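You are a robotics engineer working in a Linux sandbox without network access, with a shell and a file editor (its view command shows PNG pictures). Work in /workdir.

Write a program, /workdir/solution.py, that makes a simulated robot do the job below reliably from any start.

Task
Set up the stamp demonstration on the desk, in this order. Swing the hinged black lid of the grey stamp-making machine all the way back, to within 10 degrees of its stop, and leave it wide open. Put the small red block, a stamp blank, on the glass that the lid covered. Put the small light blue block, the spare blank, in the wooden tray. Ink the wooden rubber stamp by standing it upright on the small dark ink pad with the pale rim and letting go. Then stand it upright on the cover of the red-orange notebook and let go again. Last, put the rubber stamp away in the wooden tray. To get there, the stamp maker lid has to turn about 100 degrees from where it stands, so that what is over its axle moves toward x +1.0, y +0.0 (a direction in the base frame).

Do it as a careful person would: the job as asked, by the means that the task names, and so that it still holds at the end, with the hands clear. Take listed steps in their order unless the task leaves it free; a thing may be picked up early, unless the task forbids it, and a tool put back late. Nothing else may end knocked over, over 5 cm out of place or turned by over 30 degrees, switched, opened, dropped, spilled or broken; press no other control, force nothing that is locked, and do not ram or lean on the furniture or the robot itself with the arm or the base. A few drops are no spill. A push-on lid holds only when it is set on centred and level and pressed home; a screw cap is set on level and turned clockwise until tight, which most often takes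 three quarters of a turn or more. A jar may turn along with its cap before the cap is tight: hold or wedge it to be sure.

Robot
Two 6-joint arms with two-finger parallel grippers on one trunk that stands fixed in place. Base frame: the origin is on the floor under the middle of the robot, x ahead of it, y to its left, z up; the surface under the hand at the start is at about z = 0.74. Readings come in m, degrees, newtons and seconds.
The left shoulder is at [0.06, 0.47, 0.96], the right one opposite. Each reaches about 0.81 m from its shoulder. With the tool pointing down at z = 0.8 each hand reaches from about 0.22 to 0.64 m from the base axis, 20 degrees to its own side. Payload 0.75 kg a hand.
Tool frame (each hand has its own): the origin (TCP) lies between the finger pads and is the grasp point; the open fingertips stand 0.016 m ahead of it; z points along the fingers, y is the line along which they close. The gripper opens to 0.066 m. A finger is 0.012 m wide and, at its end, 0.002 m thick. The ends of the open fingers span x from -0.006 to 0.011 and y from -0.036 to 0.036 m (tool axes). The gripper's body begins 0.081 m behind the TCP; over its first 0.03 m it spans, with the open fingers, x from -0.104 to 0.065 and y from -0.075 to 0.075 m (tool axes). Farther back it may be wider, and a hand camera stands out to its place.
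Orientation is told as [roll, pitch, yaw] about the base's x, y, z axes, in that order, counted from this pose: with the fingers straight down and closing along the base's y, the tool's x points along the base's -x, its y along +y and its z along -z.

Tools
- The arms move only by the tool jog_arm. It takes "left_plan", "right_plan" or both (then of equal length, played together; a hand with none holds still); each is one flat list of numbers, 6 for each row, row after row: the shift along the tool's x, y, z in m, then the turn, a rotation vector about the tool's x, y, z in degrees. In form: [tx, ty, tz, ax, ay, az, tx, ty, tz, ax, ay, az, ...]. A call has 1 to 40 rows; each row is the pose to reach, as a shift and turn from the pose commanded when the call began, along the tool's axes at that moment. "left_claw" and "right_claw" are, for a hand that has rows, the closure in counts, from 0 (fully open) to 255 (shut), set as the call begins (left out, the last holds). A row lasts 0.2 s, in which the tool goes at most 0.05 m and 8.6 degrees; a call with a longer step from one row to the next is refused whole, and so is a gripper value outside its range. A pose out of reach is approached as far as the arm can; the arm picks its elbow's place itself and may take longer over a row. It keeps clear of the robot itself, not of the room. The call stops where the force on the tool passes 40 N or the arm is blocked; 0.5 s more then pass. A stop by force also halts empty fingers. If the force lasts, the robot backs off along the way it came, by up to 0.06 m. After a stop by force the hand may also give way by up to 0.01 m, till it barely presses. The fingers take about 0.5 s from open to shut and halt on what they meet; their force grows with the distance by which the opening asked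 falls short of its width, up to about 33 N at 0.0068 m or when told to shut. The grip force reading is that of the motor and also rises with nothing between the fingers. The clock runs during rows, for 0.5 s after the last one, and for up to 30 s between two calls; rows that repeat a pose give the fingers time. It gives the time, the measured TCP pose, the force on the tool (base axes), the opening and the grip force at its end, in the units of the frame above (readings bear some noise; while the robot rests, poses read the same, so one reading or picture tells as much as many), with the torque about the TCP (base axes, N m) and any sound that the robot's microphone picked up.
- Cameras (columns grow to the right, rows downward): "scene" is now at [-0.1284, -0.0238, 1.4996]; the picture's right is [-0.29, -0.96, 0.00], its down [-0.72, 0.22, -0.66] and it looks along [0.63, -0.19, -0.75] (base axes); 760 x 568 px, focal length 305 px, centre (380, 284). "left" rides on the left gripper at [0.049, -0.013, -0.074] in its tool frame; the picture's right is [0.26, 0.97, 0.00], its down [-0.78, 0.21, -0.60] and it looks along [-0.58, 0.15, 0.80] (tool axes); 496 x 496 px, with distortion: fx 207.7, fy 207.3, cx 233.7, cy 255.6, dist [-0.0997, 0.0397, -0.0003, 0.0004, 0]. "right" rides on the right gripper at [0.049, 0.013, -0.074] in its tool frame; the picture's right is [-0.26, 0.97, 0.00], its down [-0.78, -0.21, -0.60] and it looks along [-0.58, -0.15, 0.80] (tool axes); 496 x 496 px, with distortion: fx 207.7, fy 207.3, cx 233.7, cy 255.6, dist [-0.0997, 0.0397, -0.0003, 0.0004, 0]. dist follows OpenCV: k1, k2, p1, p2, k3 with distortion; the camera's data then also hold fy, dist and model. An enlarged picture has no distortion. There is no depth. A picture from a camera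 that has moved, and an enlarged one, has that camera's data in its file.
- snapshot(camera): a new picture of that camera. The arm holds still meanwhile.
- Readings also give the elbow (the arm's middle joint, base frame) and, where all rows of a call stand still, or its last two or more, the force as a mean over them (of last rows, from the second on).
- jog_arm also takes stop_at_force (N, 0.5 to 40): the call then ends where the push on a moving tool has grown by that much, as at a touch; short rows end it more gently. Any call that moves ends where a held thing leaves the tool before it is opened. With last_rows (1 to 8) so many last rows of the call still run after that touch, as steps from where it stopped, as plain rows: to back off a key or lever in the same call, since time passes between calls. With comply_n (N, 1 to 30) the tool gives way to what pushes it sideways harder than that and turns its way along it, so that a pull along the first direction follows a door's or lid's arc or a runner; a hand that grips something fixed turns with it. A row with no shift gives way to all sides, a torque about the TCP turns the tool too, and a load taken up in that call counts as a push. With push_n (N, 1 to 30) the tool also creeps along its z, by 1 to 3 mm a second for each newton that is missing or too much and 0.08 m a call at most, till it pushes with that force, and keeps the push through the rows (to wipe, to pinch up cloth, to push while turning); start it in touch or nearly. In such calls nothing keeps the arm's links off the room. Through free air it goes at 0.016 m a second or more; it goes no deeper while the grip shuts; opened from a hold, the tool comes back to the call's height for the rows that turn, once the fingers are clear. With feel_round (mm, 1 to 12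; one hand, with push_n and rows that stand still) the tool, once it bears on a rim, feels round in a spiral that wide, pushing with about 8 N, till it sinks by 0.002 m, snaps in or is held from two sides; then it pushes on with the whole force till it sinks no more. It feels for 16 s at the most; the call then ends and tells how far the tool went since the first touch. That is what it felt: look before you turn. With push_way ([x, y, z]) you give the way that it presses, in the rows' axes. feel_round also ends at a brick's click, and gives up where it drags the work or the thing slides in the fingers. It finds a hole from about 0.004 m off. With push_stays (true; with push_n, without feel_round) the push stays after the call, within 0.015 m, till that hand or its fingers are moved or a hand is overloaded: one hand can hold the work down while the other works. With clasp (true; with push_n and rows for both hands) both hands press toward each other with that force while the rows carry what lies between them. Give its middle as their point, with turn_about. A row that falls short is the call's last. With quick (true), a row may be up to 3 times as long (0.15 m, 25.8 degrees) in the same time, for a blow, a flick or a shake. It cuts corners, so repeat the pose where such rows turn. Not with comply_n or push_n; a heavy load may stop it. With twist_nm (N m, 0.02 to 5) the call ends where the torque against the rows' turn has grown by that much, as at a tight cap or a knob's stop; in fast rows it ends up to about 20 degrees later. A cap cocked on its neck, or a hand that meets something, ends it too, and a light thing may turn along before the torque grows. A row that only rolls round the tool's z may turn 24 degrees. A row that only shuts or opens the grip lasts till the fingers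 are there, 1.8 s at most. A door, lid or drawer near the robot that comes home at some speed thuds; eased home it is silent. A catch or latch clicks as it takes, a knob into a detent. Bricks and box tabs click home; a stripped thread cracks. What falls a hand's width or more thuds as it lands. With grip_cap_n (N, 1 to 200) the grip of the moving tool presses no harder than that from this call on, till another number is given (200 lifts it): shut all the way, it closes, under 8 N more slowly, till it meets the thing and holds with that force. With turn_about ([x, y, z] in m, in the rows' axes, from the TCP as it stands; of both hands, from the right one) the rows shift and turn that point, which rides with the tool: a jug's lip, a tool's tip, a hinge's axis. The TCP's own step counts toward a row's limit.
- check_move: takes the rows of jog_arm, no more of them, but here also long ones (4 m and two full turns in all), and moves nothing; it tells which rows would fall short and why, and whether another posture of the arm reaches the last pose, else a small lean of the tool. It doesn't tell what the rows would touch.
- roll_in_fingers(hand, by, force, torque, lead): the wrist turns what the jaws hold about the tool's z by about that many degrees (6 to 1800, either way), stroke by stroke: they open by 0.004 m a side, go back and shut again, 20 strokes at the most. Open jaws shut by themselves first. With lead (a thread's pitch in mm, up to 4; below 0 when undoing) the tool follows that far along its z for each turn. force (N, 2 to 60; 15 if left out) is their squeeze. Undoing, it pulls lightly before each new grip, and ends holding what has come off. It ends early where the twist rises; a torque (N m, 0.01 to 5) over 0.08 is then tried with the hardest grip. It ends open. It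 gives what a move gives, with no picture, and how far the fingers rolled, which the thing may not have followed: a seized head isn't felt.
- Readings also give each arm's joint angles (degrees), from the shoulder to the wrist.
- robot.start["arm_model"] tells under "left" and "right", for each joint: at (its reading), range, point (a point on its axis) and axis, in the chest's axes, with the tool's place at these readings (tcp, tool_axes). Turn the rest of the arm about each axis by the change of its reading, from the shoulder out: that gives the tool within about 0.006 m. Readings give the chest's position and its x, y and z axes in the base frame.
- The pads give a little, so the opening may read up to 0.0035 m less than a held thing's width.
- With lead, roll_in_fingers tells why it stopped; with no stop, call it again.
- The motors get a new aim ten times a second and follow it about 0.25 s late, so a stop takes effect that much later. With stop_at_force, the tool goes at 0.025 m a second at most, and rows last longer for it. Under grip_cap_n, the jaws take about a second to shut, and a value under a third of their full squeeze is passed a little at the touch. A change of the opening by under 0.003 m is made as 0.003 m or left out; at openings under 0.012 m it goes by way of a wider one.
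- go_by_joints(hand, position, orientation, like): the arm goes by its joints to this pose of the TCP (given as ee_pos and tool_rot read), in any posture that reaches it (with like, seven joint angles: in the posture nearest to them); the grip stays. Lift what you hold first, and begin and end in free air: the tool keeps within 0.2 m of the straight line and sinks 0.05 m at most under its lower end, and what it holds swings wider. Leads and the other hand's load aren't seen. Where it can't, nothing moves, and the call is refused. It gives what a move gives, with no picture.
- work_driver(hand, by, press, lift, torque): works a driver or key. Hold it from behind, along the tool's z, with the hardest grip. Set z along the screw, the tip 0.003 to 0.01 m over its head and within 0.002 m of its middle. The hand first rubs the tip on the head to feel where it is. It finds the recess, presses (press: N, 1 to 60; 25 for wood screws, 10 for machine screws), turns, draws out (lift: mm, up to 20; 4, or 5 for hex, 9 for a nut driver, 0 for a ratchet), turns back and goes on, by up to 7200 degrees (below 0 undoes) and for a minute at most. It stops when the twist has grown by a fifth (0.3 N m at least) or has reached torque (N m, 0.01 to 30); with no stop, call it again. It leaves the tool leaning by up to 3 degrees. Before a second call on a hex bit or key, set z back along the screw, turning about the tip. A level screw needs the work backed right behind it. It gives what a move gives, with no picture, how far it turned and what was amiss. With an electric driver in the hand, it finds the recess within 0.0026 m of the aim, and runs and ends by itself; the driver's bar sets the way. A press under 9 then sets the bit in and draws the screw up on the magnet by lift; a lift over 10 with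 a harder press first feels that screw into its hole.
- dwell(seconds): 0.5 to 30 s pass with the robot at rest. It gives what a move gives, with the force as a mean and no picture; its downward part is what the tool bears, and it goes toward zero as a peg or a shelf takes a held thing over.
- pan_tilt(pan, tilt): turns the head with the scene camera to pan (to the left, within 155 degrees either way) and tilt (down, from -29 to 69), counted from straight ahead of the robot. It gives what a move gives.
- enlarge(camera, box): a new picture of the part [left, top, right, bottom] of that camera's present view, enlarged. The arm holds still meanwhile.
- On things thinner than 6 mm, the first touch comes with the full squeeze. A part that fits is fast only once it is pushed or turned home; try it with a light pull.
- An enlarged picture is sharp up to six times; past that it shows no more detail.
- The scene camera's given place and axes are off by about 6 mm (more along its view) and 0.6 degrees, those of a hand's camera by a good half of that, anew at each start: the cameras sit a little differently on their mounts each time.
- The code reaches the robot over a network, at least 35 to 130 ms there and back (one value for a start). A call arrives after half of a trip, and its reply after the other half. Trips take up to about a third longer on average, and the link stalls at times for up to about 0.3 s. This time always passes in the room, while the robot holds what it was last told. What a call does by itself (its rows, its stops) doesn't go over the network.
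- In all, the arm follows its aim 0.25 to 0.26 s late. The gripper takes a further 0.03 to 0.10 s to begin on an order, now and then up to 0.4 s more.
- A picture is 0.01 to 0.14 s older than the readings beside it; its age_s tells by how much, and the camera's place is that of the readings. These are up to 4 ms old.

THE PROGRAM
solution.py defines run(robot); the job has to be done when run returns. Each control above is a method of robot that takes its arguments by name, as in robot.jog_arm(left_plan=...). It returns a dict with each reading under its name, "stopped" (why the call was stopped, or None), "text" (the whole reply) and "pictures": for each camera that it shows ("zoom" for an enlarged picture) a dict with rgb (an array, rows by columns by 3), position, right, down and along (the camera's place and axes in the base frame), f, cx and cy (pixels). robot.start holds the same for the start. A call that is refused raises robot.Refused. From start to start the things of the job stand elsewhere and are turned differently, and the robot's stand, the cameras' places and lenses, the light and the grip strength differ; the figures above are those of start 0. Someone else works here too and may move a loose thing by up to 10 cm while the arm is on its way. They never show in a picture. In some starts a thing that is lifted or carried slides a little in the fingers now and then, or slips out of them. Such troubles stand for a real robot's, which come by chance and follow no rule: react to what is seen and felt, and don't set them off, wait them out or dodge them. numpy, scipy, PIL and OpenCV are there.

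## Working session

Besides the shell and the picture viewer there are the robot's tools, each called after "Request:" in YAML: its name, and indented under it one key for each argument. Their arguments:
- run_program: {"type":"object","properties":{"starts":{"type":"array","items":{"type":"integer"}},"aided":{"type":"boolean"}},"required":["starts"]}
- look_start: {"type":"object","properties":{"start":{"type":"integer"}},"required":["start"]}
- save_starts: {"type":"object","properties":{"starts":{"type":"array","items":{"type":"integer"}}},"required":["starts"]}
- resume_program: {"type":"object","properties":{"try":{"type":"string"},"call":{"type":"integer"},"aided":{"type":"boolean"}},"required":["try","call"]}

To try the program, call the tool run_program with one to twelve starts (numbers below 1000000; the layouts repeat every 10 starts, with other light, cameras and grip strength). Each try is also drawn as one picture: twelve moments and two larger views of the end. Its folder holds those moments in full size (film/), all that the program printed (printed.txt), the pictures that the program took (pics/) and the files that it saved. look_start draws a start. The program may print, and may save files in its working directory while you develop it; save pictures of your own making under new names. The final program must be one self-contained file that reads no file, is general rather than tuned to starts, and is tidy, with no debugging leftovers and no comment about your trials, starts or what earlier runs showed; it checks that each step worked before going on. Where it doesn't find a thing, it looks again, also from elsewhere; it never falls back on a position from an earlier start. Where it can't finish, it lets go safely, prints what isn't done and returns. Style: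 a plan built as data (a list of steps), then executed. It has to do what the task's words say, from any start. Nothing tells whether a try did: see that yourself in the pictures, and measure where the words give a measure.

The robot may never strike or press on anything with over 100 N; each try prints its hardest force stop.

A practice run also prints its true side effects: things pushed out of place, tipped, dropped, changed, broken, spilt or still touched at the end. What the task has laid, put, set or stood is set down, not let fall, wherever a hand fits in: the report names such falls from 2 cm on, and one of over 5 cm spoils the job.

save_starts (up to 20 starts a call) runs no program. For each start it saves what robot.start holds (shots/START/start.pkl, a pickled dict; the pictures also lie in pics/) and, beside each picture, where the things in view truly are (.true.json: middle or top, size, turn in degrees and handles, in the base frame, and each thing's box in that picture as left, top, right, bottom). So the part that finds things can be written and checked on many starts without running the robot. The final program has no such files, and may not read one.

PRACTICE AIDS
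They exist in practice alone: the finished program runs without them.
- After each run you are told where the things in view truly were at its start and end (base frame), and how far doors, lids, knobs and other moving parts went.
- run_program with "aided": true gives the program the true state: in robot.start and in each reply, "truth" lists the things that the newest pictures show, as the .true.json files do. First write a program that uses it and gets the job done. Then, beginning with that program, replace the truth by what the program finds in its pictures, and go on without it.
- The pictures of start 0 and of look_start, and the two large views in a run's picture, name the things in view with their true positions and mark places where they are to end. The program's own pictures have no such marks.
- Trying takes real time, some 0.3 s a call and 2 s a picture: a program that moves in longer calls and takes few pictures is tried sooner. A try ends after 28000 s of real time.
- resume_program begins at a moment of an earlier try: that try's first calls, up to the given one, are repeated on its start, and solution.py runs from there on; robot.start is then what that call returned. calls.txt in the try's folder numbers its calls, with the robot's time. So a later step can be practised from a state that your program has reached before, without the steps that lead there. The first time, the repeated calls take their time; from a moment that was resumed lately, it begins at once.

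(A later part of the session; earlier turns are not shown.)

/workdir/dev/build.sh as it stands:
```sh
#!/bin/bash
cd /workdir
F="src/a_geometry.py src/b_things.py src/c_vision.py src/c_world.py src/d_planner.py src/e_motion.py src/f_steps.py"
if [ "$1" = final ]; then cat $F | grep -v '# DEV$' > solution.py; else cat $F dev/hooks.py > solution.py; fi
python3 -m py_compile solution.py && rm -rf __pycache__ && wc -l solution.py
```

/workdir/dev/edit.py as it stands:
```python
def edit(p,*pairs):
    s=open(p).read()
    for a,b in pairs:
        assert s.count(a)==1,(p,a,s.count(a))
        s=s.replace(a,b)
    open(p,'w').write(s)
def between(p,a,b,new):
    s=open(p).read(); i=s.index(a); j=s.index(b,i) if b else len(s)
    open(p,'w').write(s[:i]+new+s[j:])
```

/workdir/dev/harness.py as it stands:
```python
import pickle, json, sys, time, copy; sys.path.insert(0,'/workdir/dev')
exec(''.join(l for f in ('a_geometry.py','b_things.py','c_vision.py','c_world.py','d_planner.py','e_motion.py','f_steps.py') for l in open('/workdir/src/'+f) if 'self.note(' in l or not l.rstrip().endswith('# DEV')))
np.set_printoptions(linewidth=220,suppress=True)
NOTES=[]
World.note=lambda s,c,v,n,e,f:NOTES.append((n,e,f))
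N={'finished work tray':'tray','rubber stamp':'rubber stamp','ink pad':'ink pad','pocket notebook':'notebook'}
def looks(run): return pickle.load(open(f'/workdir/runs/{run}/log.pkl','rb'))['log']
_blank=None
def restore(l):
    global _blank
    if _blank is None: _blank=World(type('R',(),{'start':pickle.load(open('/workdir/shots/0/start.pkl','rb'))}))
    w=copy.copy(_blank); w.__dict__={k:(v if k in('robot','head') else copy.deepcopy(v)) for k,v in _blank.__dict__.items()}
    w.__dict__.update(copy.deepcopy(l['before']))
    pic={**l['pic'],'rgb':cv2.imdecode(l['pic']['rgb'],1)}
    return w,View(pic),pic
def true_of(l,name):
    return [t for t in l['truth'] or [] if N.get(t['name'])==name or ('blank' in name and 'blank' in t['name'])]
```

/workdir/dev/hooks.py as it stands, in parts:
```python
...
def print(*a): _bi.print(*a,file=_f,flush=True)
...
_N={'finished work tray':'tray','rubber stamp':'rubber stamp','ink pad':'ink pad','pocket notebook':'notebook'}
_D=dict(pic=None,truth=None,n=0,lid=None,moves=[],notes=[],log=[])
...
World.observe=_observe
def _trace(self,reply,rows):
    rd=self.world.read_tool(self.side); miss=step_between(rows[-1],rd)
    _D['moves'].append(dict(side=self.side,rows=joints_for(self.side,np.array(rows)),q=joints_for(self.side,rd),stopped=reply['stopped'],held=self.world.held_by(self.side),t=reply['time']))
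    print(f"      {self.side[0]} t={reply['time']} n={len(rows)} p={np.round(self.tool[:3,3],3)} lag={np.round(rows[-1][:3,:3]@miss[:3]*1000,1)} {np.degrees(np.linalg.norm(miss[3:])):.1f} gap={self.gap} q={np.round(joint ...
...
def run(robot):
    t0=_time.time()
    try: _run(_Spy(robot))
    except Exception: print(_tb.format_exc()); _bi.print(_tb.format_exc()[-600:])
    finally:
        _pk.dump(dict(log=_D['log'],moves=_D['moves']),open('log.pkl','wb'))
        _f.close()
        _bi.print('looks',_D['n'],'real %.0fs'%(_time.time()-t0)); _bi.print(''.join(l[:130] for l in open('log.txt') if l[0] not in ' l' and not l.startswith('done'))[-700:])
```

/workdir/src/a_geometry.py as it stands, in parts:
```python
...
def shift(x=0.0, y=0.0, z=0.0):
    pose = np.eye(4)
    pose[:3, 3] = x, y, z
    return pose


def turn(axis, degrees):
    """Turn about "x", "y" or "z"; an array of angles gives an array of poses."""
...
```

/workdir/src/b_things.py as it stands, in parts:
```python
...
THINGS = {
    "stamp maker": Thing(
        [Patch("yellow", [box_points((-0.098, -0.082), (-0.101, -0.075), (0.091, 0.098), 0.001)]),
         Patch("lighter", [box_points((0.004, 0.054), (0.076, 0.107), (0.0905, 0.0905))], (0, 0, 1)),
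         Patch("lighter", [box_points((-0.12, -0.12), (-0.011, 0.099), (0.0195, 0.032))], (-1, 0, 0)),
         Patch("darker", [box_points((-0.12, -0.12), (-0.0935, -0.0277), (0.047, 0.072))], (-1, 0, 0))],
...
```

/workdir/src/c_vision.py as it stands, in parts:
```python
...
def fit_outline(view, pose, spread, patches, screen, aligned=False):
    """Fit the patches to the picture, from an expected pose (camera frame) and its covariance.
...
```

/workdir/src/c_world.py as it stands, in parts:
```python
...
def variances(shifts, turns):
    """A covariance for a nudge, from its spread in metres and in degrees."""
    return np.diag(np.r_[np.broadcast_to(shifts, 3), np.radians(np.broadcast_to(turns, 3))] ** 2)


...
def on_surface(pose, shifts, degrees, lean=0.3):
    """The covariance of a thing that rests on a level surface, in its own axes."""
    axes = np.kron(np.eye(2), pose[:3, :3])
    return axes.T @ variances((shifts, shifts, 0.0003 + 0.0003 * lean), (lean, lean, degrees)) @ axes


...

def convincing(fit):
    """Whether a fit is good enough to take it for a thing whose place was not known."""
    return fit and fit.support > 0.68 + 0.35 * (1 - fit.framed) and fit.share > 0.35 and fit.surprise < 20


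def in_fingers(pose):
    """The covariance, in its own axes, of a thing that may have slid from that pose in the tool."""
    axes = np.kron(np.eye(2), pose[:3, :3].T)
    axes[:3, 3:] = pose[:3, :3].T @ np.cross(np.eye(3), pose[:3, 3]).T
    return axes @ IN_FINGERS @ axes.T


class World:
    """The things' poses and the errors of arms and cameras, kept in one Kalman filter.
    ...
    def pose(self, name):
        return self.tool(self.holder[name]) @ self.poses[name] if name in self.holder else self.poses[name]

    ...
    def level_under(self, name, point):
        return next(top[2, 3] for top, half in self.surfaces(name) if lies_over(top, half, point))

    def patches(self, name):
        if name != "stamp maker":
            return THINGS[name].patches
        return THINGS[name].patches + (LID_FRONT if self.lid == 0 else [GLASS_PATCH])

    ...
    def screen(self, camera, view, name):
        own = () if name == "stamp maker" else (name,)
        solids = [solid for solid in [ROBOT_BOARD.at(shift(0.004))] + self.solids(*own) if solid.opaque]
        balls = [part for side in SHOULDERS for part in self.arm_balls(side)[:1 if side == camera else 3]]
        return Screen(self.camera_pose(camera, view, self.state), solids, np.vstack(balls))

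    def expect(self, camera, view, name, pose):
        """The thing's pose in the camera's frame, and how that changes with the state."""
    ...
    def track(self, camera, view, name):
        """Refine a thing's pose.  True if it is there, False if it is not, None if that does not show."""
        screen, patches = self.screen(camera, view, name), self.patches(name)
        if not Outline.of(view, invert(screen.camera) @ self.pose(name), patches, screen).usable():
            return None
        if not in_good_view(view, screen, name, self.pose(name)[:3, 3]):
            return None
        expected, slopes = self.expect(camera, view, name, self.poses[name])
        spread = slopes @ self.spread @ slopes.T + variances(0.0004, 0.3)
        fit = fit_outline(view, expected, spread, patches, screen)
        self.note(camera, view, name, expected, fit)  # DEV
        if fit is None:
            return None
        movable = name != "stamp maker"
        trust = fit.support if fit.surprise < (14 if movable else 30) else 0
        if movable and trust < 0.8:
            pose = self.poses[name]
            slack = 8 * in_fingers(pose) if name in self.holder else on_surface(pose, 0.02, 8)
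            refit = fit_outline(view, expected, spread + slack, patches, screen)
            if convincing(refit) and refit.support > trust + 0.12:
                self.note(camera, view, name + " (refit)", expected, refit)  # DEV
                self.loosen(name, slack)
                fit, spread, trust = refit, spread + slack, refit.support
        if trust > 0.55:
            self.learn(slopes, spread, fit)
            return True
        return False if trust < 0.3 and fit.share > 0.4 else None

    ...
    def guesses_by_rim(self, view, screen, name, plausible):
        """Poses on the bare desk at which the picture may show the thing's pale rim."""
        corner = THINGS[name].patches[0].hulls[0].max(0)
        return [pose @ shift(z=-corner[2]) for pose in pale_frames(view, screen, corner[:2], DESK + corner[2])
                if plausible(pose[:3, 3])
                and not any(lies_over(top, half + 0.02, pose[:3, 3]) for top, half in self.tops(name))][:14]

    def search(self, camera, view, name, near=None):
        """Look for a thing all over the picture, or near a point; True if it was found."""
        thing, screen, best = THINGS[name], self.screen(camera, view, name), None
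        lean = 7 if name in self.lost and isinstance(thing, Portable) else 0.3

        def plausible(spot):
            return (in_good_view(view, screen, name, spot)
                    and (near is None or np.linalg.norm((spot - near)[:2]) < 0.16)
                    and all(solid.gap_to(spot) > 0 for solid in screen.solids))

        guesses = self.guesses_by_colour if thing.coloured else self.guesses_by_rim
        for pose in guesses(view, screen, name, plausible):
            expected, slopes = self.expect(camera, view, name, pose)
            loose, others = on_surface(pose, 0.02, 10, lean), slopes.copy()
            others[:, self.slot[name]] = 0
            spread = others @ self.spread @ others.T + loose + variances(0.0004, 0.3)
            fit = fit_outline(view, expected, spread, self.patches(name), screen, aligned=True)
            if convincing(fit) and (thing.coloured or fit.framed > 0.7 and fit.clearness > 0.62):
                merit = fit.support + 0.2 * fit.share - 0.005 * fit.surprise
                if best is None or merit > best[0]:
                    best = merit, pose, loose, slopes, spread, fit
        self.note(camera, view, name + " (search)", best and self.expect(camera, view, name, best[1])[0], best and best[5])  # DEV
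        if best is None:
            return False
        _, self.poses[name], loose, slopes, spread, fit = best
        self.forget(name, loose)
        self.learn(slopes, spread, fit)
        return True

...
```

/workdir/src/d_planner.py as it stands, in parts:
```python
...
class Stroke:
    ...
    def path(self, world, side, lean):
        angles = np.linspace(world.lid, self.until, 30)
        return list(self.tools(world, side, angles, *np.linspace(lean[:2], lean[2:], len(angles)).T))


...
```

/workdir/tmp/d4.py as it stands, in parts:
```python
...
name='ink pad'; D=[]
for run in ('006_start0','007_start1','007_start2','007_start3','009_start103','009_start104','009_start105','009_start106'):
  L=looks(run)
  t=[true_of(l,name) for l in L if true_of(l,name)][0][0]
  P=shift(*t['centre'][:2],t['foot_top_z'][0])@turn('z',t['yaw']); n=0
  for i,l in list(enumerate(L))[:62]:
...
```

```bash
cd /workdir && cat > tmp/d1.py <<'E'
import sys; sys.path.insert(0,'/workdir/dev')
from harness import *
name='ink pad'
for run in ('009_start103','007_start3','009_start105','007_start1'):
  L=looks(run); n=0
  t=[true_of(l,name) for l in L if true_of(l,name)][0][0]
  P=shift(*t['centre'][:2],t['foot_top_z'][0])@turn('z',t['yaw'])
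  for i,l in enumerate(L[:62]):
    if l['cam']!='scene' or n>=4: continue
    w,v,pic=restore(l); w.poses.pop(name,None); sc=w.screen(l['cam'],v,name); out=[]
    for g in w.guesses_by_rim(v,sc,name,lambda s:np.linalg.norm(s-P[:3,3])<0.05):
        exp,slopes=w.expect(l['cam'],v,name,g); slopes[:,w.slot[name]]=0
        f=fit_outline(v,exp,slopes@w.spread@slopes.T+on_surface(g,0.02,10)+variances(.0004,.3),w.patches(name),sc,True)
        if f and f.support>0.65: out.append(f"{(np.degrees(np.arctan2(g[1,0],g[0,0]))-t['yaw']+90)%180-90:.0f}deg {np.round([f.support,f.clearness,f.share,f.framed],2)}")
    if out: print(run,i,*out); n+=1
E
python3 tmp/d1.py
```

```text
009_start103 2 89deg [0.81 0.67 0.38 0.71] -1deg [0.95 0.8  0.31 0.61]
009_start103 3 -1deg [0.92 0.79 0.44 0.99] 89deg [0.84 0.68 0.35 0.99] 89deg [0.74 0.59 0.33 0.99]
009_start103 41 -1deg [0.91 0.81 0.44 0.99] 89deg [0.81 0.67 0.37 0.99] 89deg [0.74 0.6  0.33 0.99]
009_start103 43 -1deg [0.9  0.81 0.44 0.99] 89deg [0.79 0.68 0.37 0.99] 89deg [0.74 0.61 0.33 0.99]
007_start3 1 -1deg [0.96 0.78 0.47 0.5 ] 89deg [0.82 0.66 0.4  0.41] 89deg [0.73 0.57 0.37 0.38]
007_start3 35 -1deg [0.88 0.8  0.47 0.99] 89deg [0.82 0.67 0.4  0.99] 89deg [0.73 0.57 0.37 0.99]
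007_start3 46 -1deg [0.93 0.77 0.47 0.99] 89deg [0.82 0.65 0.4  0.99] 89deg [0.75 0.55 0.34 0.99]
007_start3 47 -1deg [0.91 0.78 0.47 0.99] 89deg [0.82 0.65 0.4  0.99] 89deg [0.73 0.56 0.34 0.99]
009_start105 1 0deg [0.91 0.74 0.4  0.4 ] -90deg [0.74 0.68 0.3  0.3 ] -90deg [0.77 0.66 0.28 0.28]
009_start105 2 -90deg [0.95 0.85 0.28 0.51] 0deg [0.87 0.8  0.28 0.4 ]
009_start105 3 0deg [0.83 0.74 0.64 0.99]
009_start105 44 0deg [0.85 0.78 0.58 0.99]
007_start1 1 3deg [1.   0.88 0.57 0.6 ]
007_start1 39 3deg [0.99 0.87 0.6  0.99]
007_start1 49 -3deg [1.   0.86 0.62 0.99]
007_start1 60 -3deg [1.   0.87 0.62 0.99]
```

```bash
cd /workdir && sed -i 's/fit.framed > 0.7 and fit.clearness/fit.framed > 0.85 and fit.clearness/' src/c_world.py && (for n in "blue blank" "tray" "stamp maker"; do python3 dev/recall.py "$n" 2 009_start103 009_start105 007_start1; done > tmp/o1 2>&1 & for n in "red blank" "rubber stamp" notebook; do python3 dev/recall.py "$n" 2 009_start104 009_start105 007_start2; done > tmp/o2 2>&1; wait; cat tmp/o1 tmp/o2); dev/build.sh
```

```text
009_start103 miss16r miss22r FP56s(0.83/0.5@[0.21 0.06 0.75]) FP64r(0.80/0.6@[0.21 0.07 0.75])
009_start105 miss58s miss76r miss78r miss88s miss102s miss104s miss106s
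007_start1 miss62l miss66l miss70l miss88l miss94s
blue blank {'hit': 39, 'miss': 14, 'fp': 2, 'na': 81} 27s
009_start103 miss96l miss100s
009_start105 miss100l FP104s(0.86/0.6@[0.5  0.12 0.74])
007_start1 miss66l miss70l miss94s
tray {'hit': 21, 'miss': 6, 'fp': 1, 'na': 125} 12s
009_start103 miss6r FP8r(0.85/0.6@[0.54 0.03 0.74])
009_start105 FP6r(0.87/0.8@[ 0.57 -0.09  0.74]) miss92l miss100l
007_start1 miss4r miss40l miss42l miss48l miss64l
stamp maker {'hit': 28, 'miss': 8, 'fp': 2, 'na': 115} 40s
009_start104 FP6r(0.97/0.8@[ 0.48 -0.43  0.74])
009_start105 
007_start2 FP72l(0.69/0.6@[ 0.29 -0.14  0.75])
red blank {'hit': 36, 'miss': 0, 'fp': 2, 'na': 102} 11s
009_start104 miss98s miss102s
009_start105 FP0s(0.86/1.0@[ 0.45 -0.34  0.74]) FP6r(0.98/0.9@[ 0.41 -0.34  0.74]) miss100l miss102s miss104s miss106s
007_start2 FP4r(0.96/1.0@[ 0.4  -0.26  0.74])
rubber stamp {'hit': 40, 'miss': 6, 'fp': 3, 'na': 72} 27s
009_start104 miss86l miss88l miss90l
009_start105 FP0s(1.00/1.0@[ 0.35 -0.09  0.74]) miss90l
007_start2 
notebook {'hit': 45, 'miss': 4, 'fp': 1, 'na': 98} 14s
1795 solution.py
```

```bash
cd /workdir && grep -v "^      [lr] \|^  \[\|^   *[a-z ]*: true" runs/009_start105/log.txt | cut -c1-170 | sed 's/^ *down /d/' | paste -s -d' ' | fold -w 220; grep -c '~' runs/009_start10*/log.txt; grep -h -o '[a-z ]\{4\}:[0-9./]* [a-z ]\{4\}~:[0-9./]*' runs/009_start10[345]/log.txt | paste -s -d'|'
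```

```text
done: find the things    stroke right [24, 0, 16, 10] lid scores [0.1  0.08 0.09 0.11 0.18 0.25 0.24 0.32 0.46 0.43 0.38] [0.49 0.49 0.47 0.46 0.46 0.44 0.43 0.44 0.44 0.44 0.4  0.35 0.34 0.33 0.38 0.42 0.38 0.31 0.3  0.
31 0    stroke right [8, 0, 16, 10] lid scores [0.08 0.07 0.09 0.11 0.17 0.24 0.24 0.27 0.37 0.38 0.51] [0.31 0.31 0.32 0.32 0.33 0.34 0.38 0.39 0.42 0.45 0.48 0.45 0.52 0.61 0.7  0.64 0.51 0.51 0.5  0.49 0 done: swing t
he stamp maker's lid all the way back    way red blank direct 1.2370243590734384 right relay inf [None, np.float64(0.3783046290370038)] put the red blank on the glass: the red blank has been moved    way red blank direct
 3.6770260089511537 right relay inf [None, np.float64(2.1580625805739)]    way red blank direct 1.0039336189712995 right relay inf [0] d1.6 left -2.5 done: put the red blank on the glass    way blue blank direct inf None
 relay 0.6578706334279245 [None, np.float64(0.447672349135988)]    way blue blank direct inf None relay 0.17485252009768165 [0] d1.1 left 1.1    way blue blank direct 1.6529179572038102 left relay inf [np.float64(0.11589
23009119194), np.float64(0.33540768837706203)]    way blue blank direct 1.5355203651210667 left relay inf [0] d0.6 left 0.9 done: put the blue blank in the tray    way rubber stamp direct 0.47926700984922377 right relay 
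inf [None, np.float64(0.10414691436461396)]    way rubber stamp direct 0.3723010203130186 right relay inf [0] d0.1 left 4.2 done: put the rubber stamp on the ink pad    way rubber stamp direct 0.8135158070933877 right re
lay inf [np.float64(0.1317793014582845), np.float64(0.5142375437926103)]    way rubber stamp direct 0.30042549073688074 right relay inf [0] d3.6 left 1.6 d0.2 left 1.4 done: put the rubber stamp on the notebook    way ru
bber stamp direct 0.8590881853942189 left relay inf [np.float64(0.29892160636806214), np.float64(0.03632628728246047)]    way rubber stamp direct 0.5771516828009364 left relay inf [0] d1.9 left 2.5 d0.0 left 2.5 done: pu
t the rubber stamp in the tray done: empty the hands and take them away lid scores [0.1  0.09 0.1  0.11 0.18 0.26 0.24 0.29 0.32 0.36 0.51] [0.31 0.31 0.32 0.33 0.34 0.35 0.36 0.37 0.39 0.46 0.45 0.48 0.54 0.65 0.7  0.7 
 0.51 0.51 0.5  0.48 0 done: swing the stamp maker's lid all the way back done: put the red blank on the glass done: put the blue blank in the tray done: put the rubber stamp in the tray done: empty the hands and take th
em away
runs/009_start103/log.txt:133
runs/009_start104/log.txt:107
runs/009_start105/log.txt:231
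runs/009_start106/log.txt:186
rubb:0.68/0.6/2 rubb~:0.95/0.6/0|red :0.09/1.0/13 red ~:1.00/1.0/7|red :0.30/0.8/2 red ~:0.95/1.0/2|blue:0.79/1.0/3 blue~:0.92/1.0/5
```

```bash
cd /workdir && python3 - <<'E'
import sys; sys.path.insert(0,'dev')
from edit import *
between('src/c_world.py','def convincing(fit):','def in_fingers','''def convincing(thing, fit):
    """Whether a fit is good enough to take it for a thing whose place was not known."""
    if fit is None or fit.share < 0.35 or fit.surprise > 20:
        return False
    if thing.coloured:
        return fit.support > 0.68 + 0.35 * (1 - fit.share)
    return fit.framed > 0.85 and fit.support > 0.75 and fit.clearness > 0.62


''')
edit('src/c_world.py',("if convincing(fit) and (thing.coloured or fit.framed > 0.85 and fit.clearness > 0.62):","if convincing(thing, fit):"),
("if convincing(refit) and","if convincing(THINGS[name], refit) and"))
s=open('dev/hooks.py').read()
s=s.replace("def _trace(",'''_lg=World.let_go
def _let_go(self,name):
    P=self.pose(name); _lg(self,name); lv=self.level_under(name,P[:3,3])
    ts=[t for t in _D['truth'] or [] if _N.get(t['name'])==name or ('blank' in name and 'blank' in t['name'])]
    if ts:
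        t=min(ts,key=lambda t:np.linalg.norm(t['centre']-P[:3,3]))
        print(f"RELEASE {name[:6]} h{(t['foot_top_z'][0]-lv)*1000:.0f}/{(P[2,3]-lv)*1000:.0f} t{t['tilt']}")
World.let_go=_let_go
def _trace(''')
s=s.replace("_bi.print(''.join(l[:130] for l in open('log.txt') if l[0] not in ' l' and not l.startswith('done'))[-700:])","_bi.print(' '.join(l.strip()[8:] for l in open('log.txt') if l.startswith('RELEASE'))); _bi.print(''.join(l[:130] for l in open('log.txt') if l[0] not in ' lR' and not l.startswith('done'))[-700:])")
open('dev/hooks.py','w').write(s)
E
dev/build.sh; for s in 103 104 105 106; do grep -A4 ' down ' runs/009_start$s/log.txt | grep -o 'down.*\|^ *[a-z ]*: true.*' | sed 's/true.*tilt \([0-9]*\) foot/t\1/; s/^ *//; s/err.*\(-\?[0-9.]* *\)\] .*//' | paste -s -d' ' | cut -c1-700; done
```

```text
1807 solution.py
down 5.0 left -0.7 down 0.0 left -0.7 red blank: t1 0.832  down 3.8 left 1.1 down 3.5 left -2.4 down 0.3 left -2.7 blue blank: t1 0.74  ink pad: t0 0.74  down 2.9 left 3.0 down 0.5 left 2.5 blue blank: t1 0.745  tray: t0 0.74  down 1.9 left 1.6 down 0.2 left 1.4 rubber stamp: t4 0.755  down 0.7 left 2.5 rubber stamp: t2 0.748  down -0.4 left 2.0 rubber stamp: t3 0.745 
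down 4.6 left 4.8 down 3.4 left 1.4 down 2.5 left -1.1 down 1.0 left -2.1 red blank: t1 0.832  down 4.3 left -0.0 down 0.6 left -0.6 blue blank: t1 0.74  down 2.6 left 2.2 down 3.5 left -1.3 down 0.3 left -1.6 blue blank: t2 0.745  down 0.4 left 4.4 rubber stamp: t3 0.755  down 0.0 left 4.1 rubber stamp: t3 0.748  down 2.9 left 2.5 down 1.0 left 1.4 rubber stamp: t4 0.745 
down 1.6 left -2.5 red blank: t0 0.832  tray: t0 0.74  down 1.1 left 1.1 blue blank: t1 0.74  down 0.6 left 0.9 blue blank: t3 0.745  down 0.1 left 4.2 rubber stamp: t1 0.756  down 3.6 left 1.6 down 0.2 left 1.4 rubber stamp: t1 0.748  down 1.9 left 2.5 down 0.0 left 2.5 rubber stamp: t5 0.745 
down 1.8 left 1.7 down 1.8 left -0.1 down 0.4 left -0.5 red blank: t3 0.832  down 2.6 left 0.1 down 0.1 left -0.0 blue blank: t1 0.74  down 3.7 left 0.2 down 0.3 left -0.1 blue blank: t2 0.745  down 2.7 left 0.5 down 0.4 left 0.1 rubber stamp: t0 0.755  down 0.8 left 2.0 rubber stamp: t3 0.748  down 1.5 left 0.1 rubber stamp: t1 0.74  down 3.6 left 1.5 down 3.4 left -1.9 down 0.6 left -2.5 rubber stamp: t2 0.745 
```

Request:
run_program:
  starts: [107,108,109,111,112,116]
  aided: true

```text
start 107: the program ran to its end; ended at 379 s after 253 calls; force stops 0; side effects: none; picture: runs/010_start107/film.png
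truly, at the start (base frame, m): stamp maker lid middle [0.571, -0.13, 0.872], turned to -0.0 degrees (shut 0.0, open 100.0); self-inking stamp blank middle [0.477, -0.441, 0.759], turned 43.0 degrees; self-inking stamp blank middle [0.487, -0.297, 0.759], turned 51.0 degrees; finished work tray middle [0.504, 0.116, 0.752], turned -19.0 degrees; rubber stamp middle [0.36, -0.369, 0.777], turned -6.0 degrees; ink pad middle [0.25, 0.142, 0.747], turned -87.0 degrees; pocket notebook middle [0.283, -0.21, 0.744], turned -90.0 degrees; flash key of the stamp maker middle [0.48, -0.218, 0.835], slid to -0.0 (shut 0.0, open 0.004); order clipboard middle [0.39, 0.39, 0.744], turned -90.0 degrees
truly, at the end (base frame, m): stamp maker lid middle [0.661, -0.13, 0.983], turned to 100.0 degrees (shut 0.0, open 100.0); self-inking stamp blank middle [0.582, -0.129, 0.851], turned 179.0 degrees; stamp maker glass top [0.58, -0.13, 0.832], turned -90.0 degrees; self-inking stamp blank middle [0.47, 0.128, 0.764], turned -107.0 degrees; finished work tray middle [0.505, 0.115, 0.752], turned -19.0 degrees; rubber stamp middle [0.539, 0.1, 0.782], turned 2.0 degrees; ink pad middle [0.25, 0.143, 0.747], turned -87.0 degrees; pocket notebook middle [0.283, -0.21, 0.744], turned -90.0 degrees; order clipboard middle [0.39, 0.39, 0.744], turned -90.0 degrees; flash key of the stamp maker middle [0.48, -0.218, 0.835], slid to -0.0 (shut 0.0, open 0.004); invitation sample album middle [0.402, 0.765, 0.762], turned -98.0 degrees
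truly, parts that move: stamp maker lid turns from 0 (shut) to 100 (open) degrees: -0 at the start, -0 to 100 on the way, 100 at the end; flash key of the stamp maker slides from 0 (shut) to 4 (open) mm: -0 at the start, -0 to -0 on the way, -0 at the end; stamp maker power switch turns from -25 (shut) to 25 (open) degrees: -25 at the start, -25 to -25 on the way, -25 at the end
looks 119 real 616s
red bl h-0/-1 t3 blue b h0/1 t1 blue b h-1/0 t2 rubber h4/4 t2 rubber h2/2 t1 rubber h-2/-1 t2

start 108: the program ran to its end; ended at 352 s after 226 calls; force stops 0; side effects: none; picture: runs/010_start108/film.png
truly, at the start (base frame, m): stamp maker lid middle [0.571, -0.13, 0.872], turned to -0.0 degrees (shut 0.0, open 100.0); self-inking stamp blank middle [0.483, -0.287, 0.759], turned -41.0 degrees; self-inking stamp blank middle [0.622, -0.457, 0.759], turned 152.0 degrees; finished work tray middle [0.521, 0.121, 0.752], turned 176.0 degrees; rubber stamp middle [0.379, -0.344, 0.777], turned -115.0 degrees; ink pad middle [0.283, 0.08, 0.747], turned 150.0 degrees; pocket notebook middle [0.338, -0.175, 0.744], turned -84.0 degrees; flash key of the stamp maker middle [0.48, -0.218, 0.835], slid to -0.0 (shut 0.0, open 0.004); order clipboard middle [0.39, 0.39, 0.744], turned -90.0 degrees
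truly, at the end (base frame, m): stamp maker lid middle [0.661, -0.13, 0.983], turned to 99.8 degrees (shut 0.0, open 100.0); self-inking stamp blank middle [0.584, -0.131, 0.851], turned 178.0 degrees; stamp maker glass top [0.58, -0.13, 0.832], turned -90.0 degrees; self-inking stamp blank middle [0.483, 0.122, 0.764], turned -94.0 degrees; finished work tray middle [0.521, 0.121, 0.752], turned 176.0 degrees; rubber stamp middle [0.559, 0.118, 0.782], turned 6.0 degrees; ink pad middle [0.282, 0.08, 0.747], turned 150.0 degrees; pocket notebook middle [0.338, -0.175, 0.744], turned -84.0 degrees; order clipboard middle [0.39, 0.39, 0.744], turned -90.0 degrees; flash key of the stamp maker middle [0.48, -0.218, 0.835], slid to -0.0 (shut 0.0, open 0.004); invitation sample album middle [0.402, 0.765, 0.762], turned -98.0 degrees
truly, parts that move: stamp maker lid turns from 0 (shut) to 100 (open) degrees: -0 at the start, -0 to 99.8 on the way, 99.8 at the end; flash key of the stamp maker slides from 0 (shut) to 4 (open) mm: -0 at the start, -0 to -0 on the way, -0 at the end; stamp maker power switch turns from -25 (shut) to 25 (open) degrees: -25 at the start, -25 to -25 on the way, -25 at the end
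looks 105 real 566s
red bl h-0/-2 t2 blue b h0/0 t1 blue b h-1/1 t2 rubber h1/0 t0 rubber h1/3 t2 rubber h-1/-0 t2

start 109: the program ran to its end; ended at 343 s after 226 calls; force stops 0; side effects: none; picture: runs/010_start109/film.png
truly, at the start (base frame, m): stamp maker lid middle [0.521, -0.08, 0.872], turned to -0.0 degrees (shut 0.0, open 100.0); self-inking stamp blank middle [0.481, -0.236, 0.759], turned -134.0 degrees; self-inking stamp blank middle [0.712, -0.305, 0.759], turned 70.0 degrees; finished work tray middle [0.513, 0.16, 0.752], turned 96.0 degrees; rubber stamp middle [0.399, -0.277, 0.777], turned -41.0 degrees; ink pad middle [0.322, 0.165, 0.747], turned 70.0 degrees; pocket notebook middle [0.285, -0.113, 0.744], turned -175.0 degrees; flash key of the stamp maker middle [0.43, -0.168, 0.835], slid to -0.0 (shut 0.0, open 0.004); order clipboard middle [0.34, 0.44, 0.744], turned -90.0 degrees
truly, at the end (base frame, m): stamp maker lid middle [0.611, -0.08, 0.983], turned to 100.0 degrees (shut 0.0, open 100.0); self-inking stamp blank middle [0.531, -0.083, 0.851], turned -179.0 degrees; stamp maker glass top [0.53, -0.08, 0.832], turned -90.0 degrees; self-inking stamp blank middle [0.511, 0.198, 0.764], turned -174.0 degrees; finished work tray middle [0.513, 0.16, 0.752], turned 96.0 degrees; rubber stamp middle [0.51, 0.119, 0.782], turned -93.0 degrees; ink pad middle [0.322, 0.169, 0.747], turned 70.0 degrees; pocket notebook middle [0.285, -0.113, 0.744], turned -175.0 degrees; order clipboard middle [0.34, 0.44, 0.744], turned -90.0 degrees; flash key of the stamp maker middle [0.43, -0.168, 0.835], slid to -0.0 (shut 0.0, open 0.004); stamp offer sign middle [0.76, 0.402, 1.05], turned -78.0 degrees
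truly, parts that move: stamp maker lid turns from 0 (shut) to 100 (open) degrees: -0 at the start, -0 to 100 on the way, 100 at the end; flash key of the stamp maker slides from 0 (shut) to 4 (open) mm: -0 at the start, -0 to -0 on the way, -0 at the end; stamp maker power switch turns from -25 (shut) to 25 (open) degrees: -25 at the start, -25 to -25 on the way, -25 at the end
looks 105 real 556s
red bl h-0/-1 t1 blue b h0/1 t0 blue b h-1/-1 t2 rubber h1/6 t1 rubber h2/1 t2 rubber h-2/5 t11

start 111: the program ran to its end; ended at 333 s after 250 calls; force stops 0; side effects: none; picture: runs/010_start111/film.png
truly, at the start (base frame, m): stamp maker lid middle [0.521, -0.08, 0.872], turned to -0.0 degrees (shut 0.0, open 100.0); self-inking stamp blank middle [0.387, -0.251, 0.759], turned 168.0 degrees; self-inking stamp blank middle [0.562, -0.242, 0.759], turned -77.0 degrees; finished work tray middle [0.537, 0.138, 0.752], turned 175.0 degrees; rubber stamp middle [0.304, -0.282, 0.777], turned -23.0 degrees; ink pad middle [0.235, 0.229, 0.747], turned -15.0 degrees; pocket notebook middle [0.301, -0.114, 0.744], turned -31.0 degrees; flash key of the stamp maker middle [0.43, -0.168, 0.835], slid to -0.0 (shut 0.0, open 0.004); order clipboard middle [0.34, 0.44, 0.744], turned -90.0 degrees
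truly, at the end (base frame, m): stamp maker lid middle [0.609, -0.08, 0.983], turned to 98.4 degrees (shut 0.0, open 100.0); self-inking stamp blank middle [0.527, -0.079, 0.851], turned 0.0 degrees; stamp maker glass top [0.53, -0.08, 0.832], turned -90.0 degrees; self-inking stamp blank middle [0.498, 0.139, 0.764], turned -95.0 degrees; finished work tray middle [0.539, 0.137, 0.752], turned 175.0 degrees; rubber stamp middle [0.579, 0.133, 0.782], turned 6.0 degrees; ink pad middle [0.235, 0.229, 0.747], turned -15.0 degrees; pocket notebook middle [0.301, -0.115, 0.744], turned -31.0 degrees; order clipboard middle [0.34, 0.44, 0.744], turned -90.0 degrees; flash key of the stamp maker middle [0.43, -0.168, 0.835], slid to -0.0 (shut 0.0, open 0.004)
truly, parts that move: stamp maker lid turns from 0 (shut) to 100 (open) degrees: -0 at the start, -0 to 98.4 on the way, 98.4 at the end; flash key of the stamp maker slides from 0 (shut) to 4 (open) mm: -0 at the start, -0 to -0 on the way, -0 at the end; stamp maker power switch turns from -25 (shut) to 25 (open) degrees: -25 at the start, -25 to -25 on the way, -25 at the end
looks 116 real 566s
red bl h-0/0 t3 blue b h0/-0 t1 blue b h-0/-0 t1 rubber h0/-2 t1 rubber h-0/3 t1 rubber h0/1 t0 rubber h0/1 t2

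start 112: the program ran to its end; ended at 356 s after 232 calls; force stops 0; side effects: none; picture: runs/010_start112/film.png
truly, at the start (base frame, m): stamp maker lid middle [0.571, -0.08, 0.872], turned to -0.0 degrees (shut 0.0, open 100.0); self-inking stamp blank middle [0.597, -0.251, 0.759], turned 104.0 degrees; self-inking stamp blank middle [0.702, -0.328, 0.759], turned -106.0 degrees; finished work tray middle [0.521, 0.149, 0.752], turned 34.0 degrees; rubber stamp middle [0.42, -0.266, 0.777], turned 179.0 degrees; ink pad middle [0.352, 0.031, 0.747], turned -73.0 degrees; pocket notebook middle [0.265, -0.134, 0.744], turned 44.0 degrees; flash key of the stamp maker middle [0.48, -0.168, 0.835], slid to -0.0 (shut 0.0, open 0.004); order clipboard middle [0.39, 0.44, 0.744], turned -90.0 degrees
truly, at the end (base frame, m): stamp maker lid middle [0.66, -0.08, 0.983], turned to 99.4 degrees (shut 0.0, open 100.0); self-inking stamp blank middle [0.583, -0.081, 0.851], turned 0.0 degrees; stamp maker glass top [0.58, -0.08, 0.832], turned -90.0 degrees; self-inking stamp blank middle [0.556, 0.17, 0.764], turned -56.0 degrees; finished work tray middle [0.523, 0.148, 0.752], turned 34.0 degrees; rubber stamp middle [0.489, 0.125, 0.782], turned 42.0 degrees; ink pad middle [0.351, 0.03, 0.747], turned -73.0 degrees; pocket notebook middle [0.264, -0.133, 0.744], turned 43.0 degrees; order clipboard middle [0.39, 0.44, 0.744], turned -90.0 degrees; flash key of the stamp maker middle [0.48, -0.168, 0.835], slid to -0.0 (shut 0.0, open 0.004)
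truly, parts that move: stamp maker lid turns from 0 (shut) to 100 (open) degrees: -0 at the start, -0 to 99.4 on the way, 99.4 at the end; flash key of the stamp maker slides from 0 (shut) to 4 (open) mm: -0 at the start, -0 to -0 on the way, -0 at the end; stamp maker power switch turns from -25 (shut) to 25 (open) degrees: -25 at the start, -25 to -25 on the way, -25 at the end
looks 107 real 580s
red bl h-0/-0 t4 blue b h0/1 t2 blue b h-0/-2 t2 rubber h3/4 t0 rubber h1/3 t1 rubber h1/0 t1

start 116: the program ran to its end; ended at 120 s after 67 calls; force stops 0; side effects: none; picture: runs/010_start116/film.png
truly, at the start (base frame, m): stamp maker lid middle [0.571, -0.13, 0.872], turned to -0.0 degrees (shut 0.0, open 100.0); self-inking stamp blank middle [0.45, -0.461, 0.759], turned 47.0 degrees; self-inking stamp blank middle [0.638, -0.461, 0.759], turned -45.0 degrees; finished work tray middle [0.532, 0.189, 0.752], turned 4.0 degrees; rubber stamp middle [0.426, -0.327, 0.777], turned -118.0 degrees; ink pad middle [0.383, -0.051, 0.747], turned 153.0 degrees; pocket notebook middle [0.274, -0.268, 0.744], turned -68.0 degrees; flash key of the stamp maker middle [0.48, -0.218, 0.835], slid to -0.0 (shut 0.0, open 0.004); order clipboard middle [0.39, 0.39, 0.744], turned -90.0 degrees
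truly, at the end (base frame, m): stamp maker lid middle [0.659, -0.13, 0.983], turned to 98.4 degrees (shut 0.0, open 100.0); self-inking stamp blank middle [0.584, -0.126, 0.851], turned -179.0 degrees; stamp maker glass top [0.58, -0.13, 0.832], turned -90.0 degrees; self-inking stamp blank middle [0.638, -0.461, 0.759], turned -45.0 degrees; finished work tray middle [0.532, 0.189, 0.752], turned 4.0 degrees; rubber stamp middle [0.426, -0.327, 0.777], turned -118.0 degrees; ink pad middle [0.383, -0.051, 0.747], turned 153.0 degrees; pocket notebook middle [0.274, -0.268, 0.744], turned -68.0 degrees; stamp maker power switch middle [0.59, -0.038, 0.85], turned to -25.0 degrees (shut -25.0, open 25.0); stamp maker middle [0.57, -0.13, 0.815], turned -90.0 degrees; flash key of the stamp maker middle [0.48, -0.218, 0.835], slid to -0.0 (shut 0.0, open 0.004); order clipboard middle [0.39, 0.39, 0.744], turned -90.0 degrees; invitation sample album middle [0.402, 0.765, 0.762], turned -98.0 degrees
truly, parts that move: stamp maker lid turns from 0 (shut) to 100 (open) degrees: -0 at the start, -0 to 98.4 on the way, 98.4 at the end; flash key of the stamp maker slides from 0 (shut) to 4 (open) mm: -0 at the start, -0 to -0 on the way, -0 at the end; stamp maker power switch turns from -25 (shut) to 25 (open) degrees: -25 at the start, -25 to -25 on the way, -25 at the end
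looks 28 real 192s
red bl h0/-1 t2
 the right arm's reach
empty the hands and take them away: out of the right arm's reach
empty the hands and take them away: out of the right arm's reach
empty the hands and take them away: out of the right arm's reach
empty the hands and take them away: out of the right arm's reach
empty the hands and take them away: out of the right arm's reach
empty the hands and take them away: out of the right arm's reach
empty the hands and take them away: out of the right arm's reach
not done: put the blue blank in the tray
not done: put the rubber stamp on the ink pad
not done: put the rubber stamp on the notebook
not done: put the rubber stamp in the tray
not done: empty the hands and take them away
```

```bash
cd /workdir && grep -n -B22 -m1 "out of the right" runs/010_start116/log.txt | cut -c1-200; grep -n -B22 -A3 "RELEASE rubber h-2/5" runs/010_start109/log.txt | cut -c1-200
```

```text
107-  [23] right ('red blank', 'stamp maker') 0.1s stam:0.93/0.5/1 red :0.97/0.6/0 ink :0.50/0.3/0/c0.26
108-         red blank: true [0.583, -0.13, 0.882] yaw -180.0 tilt 2 foot 0.862 err [-5.2  2.8 -2.3] 0 tilt~1
109-      r t=111.4 n=2 p=[ 0.582 -0.127  0.87 ] lag=[ -1.9  -2.4 -23.5] 2.4 gap=0.0329 q=[  36.   56.   37.   -9.   75. -142.] 
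110-  [24] right ('red blank', 'stamp maker') 0.1s stam:0.92/0.5/1 red :0.96/0.6/0 ink :-
111-         red blank: true [0.584, -0.13, 0.863] yaw -180.0 tilt 2 foot 0.843 err [-5.5  2.3 -2.8] -0 tilt~0
112-      r t=112.6 n=2 p=[ 0.58  -0.123  0.866] lag=[ -2.4  -1.1 -21.9] 2.4 gap=0.0329 q=[  37.   56.   38.  -10.   74. -142.] 
113-      r t=113.5 n=2 p=[ 0.58  -0.123  0.864] lag=[ -1.7  -1.  -15.1] 1.7 gap=0.0329 q=[  37.   56.   39.  -10.   73. -142.] 
114-      down 1.9 left 3.1
115-      r t=114.5 n=2 p=[ 0.58  -0.122  0.86 ] lag=[-1.3 -0.2 -9.4] 0.9 gap=0.0329 q=[  37.   56.   40.  -10.   72. -142.] 
116-      down 3.9 left -0.8
117-      r t=115.5 n=2 p=[ 0.581 -0.122  0.859] lag=[ 0.3  0.3 -0.2] 0.1 gap=0.0329 q=[  37.   56.   40.  -11.   71. -141.] 
118-      down 1.4 left -2.2
119-  [25] right ('red blank',) 0.1s stam:0.92/0.4/1 red :0.98/0.6/0
120-         red blank: true [0.583, -0.126, 0.852] yaw -179.0 tilt 2 foot 0.832 err [-5.1  2.2 -2.3] 1 tilt~0
121-RELEASE red bl h0/-1 t2
122-      r t=117.7 n=4 p=[ 0.581 -0.122  0.859] lag=[ 0.2  0.5 -0.7] 0.2 gap=0.0518 q=[  37.   56.   40.  -10.   71. -142.] 
123-      r t=120.0 n=9 p=[ 0.573 -0.122  0.932] lag=[ 0.7 -0.1 -3.8] 0.2 gap=0.0518 q=[  37.   54.   30.  -10.   84. -144.] 
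124-  [26] right ('red blank',) 0.1s tray:1.00/0.4/0 stam:0.94/0.7/1 red :0.98/1.0/3 ink :0.39/0.5/0/c0.29
125-         red blank: true [0.584, -0.126, 0.851] yaw -179.0 tilt 0 foot 0.832 err [-2.9  3.9 -0.4] -0 tilt~0
126-  [27] scene ('stamp maker', 'red blank') 0.1s tray:0.95/0.2/1 stam:0.91/1.0/1 red :0.96/0.8/1 rubb:0.99/0.8/0 ink :0.39/0.3/0/c0.29
127-         red blank: true [0.584, -0.126, 0.851] yaw -179.0 tilt 0 foot 0.832 err [-2.6  3.9 -0.1] 0 tilt~0
128-done: put the red blank on the glass
129:put the blue blank in the tray: out of the right arm's reach
357-         rubber stamp: true [0.283, -0.08, 0.785] yaw -175.0 tilt 0 foot 0.748 err [-2.8 -0.3 -1.6] 1 tilt~1
358-      l t=318.9 n=7 p=[ 0.279 -0.076  0.832] lag=[ -1.3   7.5 -34.4] 3.5 gap=0.0245 q=[-68.  49.  56.  -0.  65.   2.] 
359-  [94] left ('rubber stamp',) 0.1s note:1.00/0.5/0 stam:0.98/0.2/2 rubb:0.98/0.5/0
360-         rubber stamp: true [0.281, -0.076, 0.816] yaw -175.0 tilt 1 foot 0.778 err [-3.2  0.1 -1.3] 1 tilt~1
361-   way rubber stamp direct 0.5397889142547846 left relay inf [0]
362-      l t=326.6 n=34 p=[0.513 0.123 0.846] lag=[0.7 0.2 2.5] 0.5 gap=0.0245 q=[-40.  47.  58.   7.  70. -53.] 
363-  [95] left ('rubber stamp', 'tray') 0.1s tray:0.89/0.7/1 rubb:0.82/0.6/2 blue:0.67/0.7/4
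364-         rubber stamp: true [0.517, 0.124, 0.827] yaw -94.0 tilt 2 foot 0.789 err [-3.3 -1.2  2.1] 0 tilt~7
365-         tray: true [0.513, 0.16, 0.752] yaw 96.0 tilt 0 foot 0.74 err [-4.2 -0.5  0.8] 0 tilt~1
366-      l t=328.0 n=3 p=[0.512 0.121 0.826] lag=[-1.3  1.2 -2.9] 0.6 gap=0.0245 q=[-38.  55.  45.   1.  81. -49.] 
367-  [96] left ('rubber stamp', 'tray') 0.1s tray:0.99/0.6/0 rubb:0.78/0.6/0 blue:0.68/0.6/1
368-         rubber stamp: true [0.515, 0.121, 0.808] yaw -94.0 tilt 11 foot 0.768 err [-3.8 -1.   2.7] 1 tilt~2
369-         tray: true [0.513, 0.16, 0.752] yaw 96.0 tilt 0 foot 0.74 err [-4.4 -0.8  1. ] 0 tilt~1
370-      l t=329.3 n=3 p=[0.516 0.121 0.814] lag=[0.6 0.4 0.4] 0.6 gap=0.0245 q=[-38.  56.  45.   0.  79. -48.] 
371-  [97] left ('rubber stamp', 'tray') 0.1s tray:0.96/0.6/0 rubb:0.67/0.6/0 blue:0.84/0.5/1
372-         rubber stamp: true [0.518, 0.12, 0.796] yaw -95.0 tilt 10 foot 0.755 err [-3.1 -1.   2.3] 0 tilt~1
373-         tray: true [0.513, 0.16, 0.752] yaw 96.0 tilt 0 foot 0.74 err [-4.4 -0.9  1. ] 1 tilt~0
374-      l t=330.6 n=3 p=[0.515 0.121 0.803] lag=[0.8 0.1 1.6] 0.8 gap=0.0245 q=[-38.  57.  46.   0.  77. -49.] 
375-      l t=331.6 n=2 p=[0.515 0.12  0.803] lag=[ 1.2 -0.   5.6] 0.6 gap=0.0245 q=[-38.  57.  46.   0.  77. -50.] 
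376-      down 0.1 left 4.8
377-  [98] left ('rubber stamp',) 0.1s tray:0.97/0.6/0 rubb:0.65/0.5/0 blue:0.75/0.5/1
378-         rubber stamp: true [0.517, 0.12, 0.785] yaw -93.0 tilt 11 foot 0.744 err [-3.1 -1.3  2.5] -1 tilt~1
379:RELEASE rubber h-2/5 t11
380-      l t=333.4 n=4 p=[0.515 0.12  0.8  ] lag=[ 1.7 -0.3  2.5] 0.5 gap=0.066 q=[-38.  57.  46.   0.  77. -50.] 
381-      l t=336.4 n=12 p=[0.513 0.122 0.867] lag=[ -3.2   3.2 -29. ] 3.0 gap=0.066 q=[-38.  55.  39.   0.  89. -50.] 
382-  [99] left ('rubber stamp',) 0.1s tray:0.94/0.8/0 rubb:0.63/1.0/5 blue:0.88/0.8/2
```

```bash
cd /workdir && grep -B7 -A2 'rubb~:\|red ~:\|blue~:' runs/009_start10[34]/log.txt runs/010*/log.txt | grep -v '      [lr] t' | cut -d/ -f2- | sed 's/_start//; s/\/log.txt//' | cut -c1-170 | grep '~:\|true' | head -40; grep '^  \[' runs/010_start107/log.txt | cut -c1-130 | sed -n '44,66p'
```

```text
009103-         ink pad: true [0.219, 0.068, 0.747] yaw 103.0 tilt 0 foot 0.74 err [ 0.9  1.3 -5.1] 0 tilt~1
009103-         rubber stamp: true [0.215, 0.065, 0.823] yaw -76.0 tilt 2 foot 0.785 err [ 3.4  3.1 -5.4] -0 tilt~3
009103-         ink pad: true [0.219, 0.067, 0.747] yaw 103.0 tilt 0 foot 0.74 err [ 0.8  2.1 -5.2] 0 tilt~1
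009103:  [78] right ('rubber stamp', 'notebook') 0.1s note:1.00/0.5/0 rubb:0.68/0.6/2 rubb~:0.95/0.6/0 ink :0.80/0.4/1/c0.72
009103-         rubber stamp: true [0.234, -0.13, 0.836] yaw -79.0 tilt 4 foot 0.797 err [ 0.2  2.  -0.9] -0 tilt~4
009103-         notebook: true [0.227, -0.146, 0.744] yaw -19.0 tilt 0 foot 0.74 err [ 1.4  0.5 -2.2] -0 tilt~0
010107-         blue blank: true [0.339, 0.03, 0.759] yaw 90.0 tilt 0 foot 0.74 err [ 1.4 -4.2  0.2] 0 tilt~0
010107-         tray: true [0.504, 0.116, 0.752] yaw -19.0 tilt 0 foot 0.74 err [ 1.7 -6.9  0.8] -0 tilt~1
010107-         ink pad: true [0.25, 0.142, 0.747] yaw -87.0 tilt 0 foot 0.74 err [ 4.2 -2.7 -3.8] -1 tilt~1
010107:  [57] left ('blue blank',) 0.1s note:1.00/0.7/8 tray:0.79/0.3/7 stam:0.87/0.3/5 blue:0.98/1.0/15 blue~:0.97/1.0/3
010107-         blue blank: true [0.339, 0.03, 0.759] yaw 90.0 tilt 0 foot 0.74 err [ 1.5 -8.3 -0.6] 0 tilt~0
010107-         tray: true [0.504, 0.116, 0.752] yaw -19.0 tilt 0 foot 0.74 err [ 2.1 -5.8  0.8] 0 tilt~1
010109-         ink pad: true [0.322, 0.165, 0.747] yaw 70.0 tilt 0 foot 0.74 err [ 3.7  5.5 -0. ] 0 tilt~0
010109-         notebook: true [0.285, -0.113, 0.744] yaw -175.0 tilt 0 foot 0.74 err [ 3.7  3.7 -0.5] 1 tilt~1
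010109-         tray: true [0.513, 0.16, 0.752] yaw 96.0 tilt 0 foot 0.74 err [3.2 5.2 0.3] 0 tilt~1
010109:  [6] right () 0.3s note:1.00/1.0/0 stam:0.83/0.7/2 red :0.73/0.4/1 red ~:0.95/0.4/1 rubb:0.97/1.0/1 ink :0.60/0.5/0/c0.42 blue*:-
010109-         red blank: true [0.481, -0.236, 0.759] yaw -134.0 tilt 0 foot 0.74 err [5.8 0.9 0. ] -6 tilt~0
  [43] right ('blue blank',) 0.1s stam:0.65/0.3/2 rubb:0.93/1.0/1 blue:1.00/1.0/2
  [44] right ('blue blank',) 0.1s rubb:0.93/0.7/1 blue:0.99/1.0/1
  [45] right ('blue blank',) 0.1s rubb:0.96/0.5/0 blue:0.97/1.0/0
  [46] right ('blue blank',) 0.1s rubb:0.96/0.3/0 blue:0.98/1.0/0
  [47] right ('blue blank',) 0.0s blue:0.87/0.6/2
  [48] right ('blue blank',) 0.1s rubb:0.95/0.5/0 blue:0.93/0.6/0
  [49] right ('blue blank',) 0.1s note:1.00/0.3/3 blue:0.96/0.5/0 ink :0.60/0.6/6/c0.49
  [50] right ('blue blank',) 0.1s note:0.97/0.3/0 blue:0.95/0.6/0 ink :0.64/0.6/1/c0.55
  [51] right ('blue blank',) 0.1s blue:0.91/0.6/0 ink :0.75/0.4/0/c0.61
  [52] right ('blue blank',) 0.1s blue:0.88/0.6/0 ink :0.90/0.3/1/c0.75
  [53] right ('blue blank',) 0.1s note:0.89/0.8/4 blue:0.97/1.0/0 ink :0.48/0.9/0/c0.37
  [54] scene ('blue blank', 'tray') 0.1s note:1.00/0.4/4 tray:0.93/0.9/0 stam:0.97/0.2/1 blue:0.83/0.7/1 ink :0.88/1.0/6/c0.83
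  [55] scene ('tray',) 0.1s tray:0.95/0.9/0 blue:0.82/0.7/1
  [56] scene ('blue blank',) 0.1s note:1.00/0.4/1 tray:0.92/0.9/0 stam:0.97/0.2/1 blue:0.79/0.7/0 ink :0.90/1.0/1/c0.83
  [57] left ('blue blank',) 0.1s note:1.00/0.7/8 tray:0.79/0.3/7 stam:0.87/0.3/5 blue:0.98/1.0/15 blue~:0.97/1.0/3
  [58] left ('blue blank',) 0.1s note:1.00/0.7/2 stam:0.92/0.5/2 blue:0.97/1.0/1
  [59] left ('blue blank',) 0.1s note:0.99/0.7/2 stam:0.97/0.3/1 blue:0.96/1.0/0
  [60] left ('blue blank',) 0.1s note:0.98/0.7/1 blue:0.93/1.0/0
  [61] left ('blue blank',) 0.1s note:1.00/0.3/1 blue:0.82/0.8/5
  [62] left ('blue blank',) 0.1s note:1.00/0.3/0 blue:0.88/0.7/0
  [63] left ('blue blank', 'tray') 0.1s tray:0.94/0.5/2 blue:0.98/0.6/0
  [64] left ('blue blank', 'tray') 0.1s tray:0.96/0.4/0 blue:0.98/0.6/0
  [65] left ('blue blank', 'tray') 0.1s tray:0.96/0.4/0 blue:0.99/0.6/0
```

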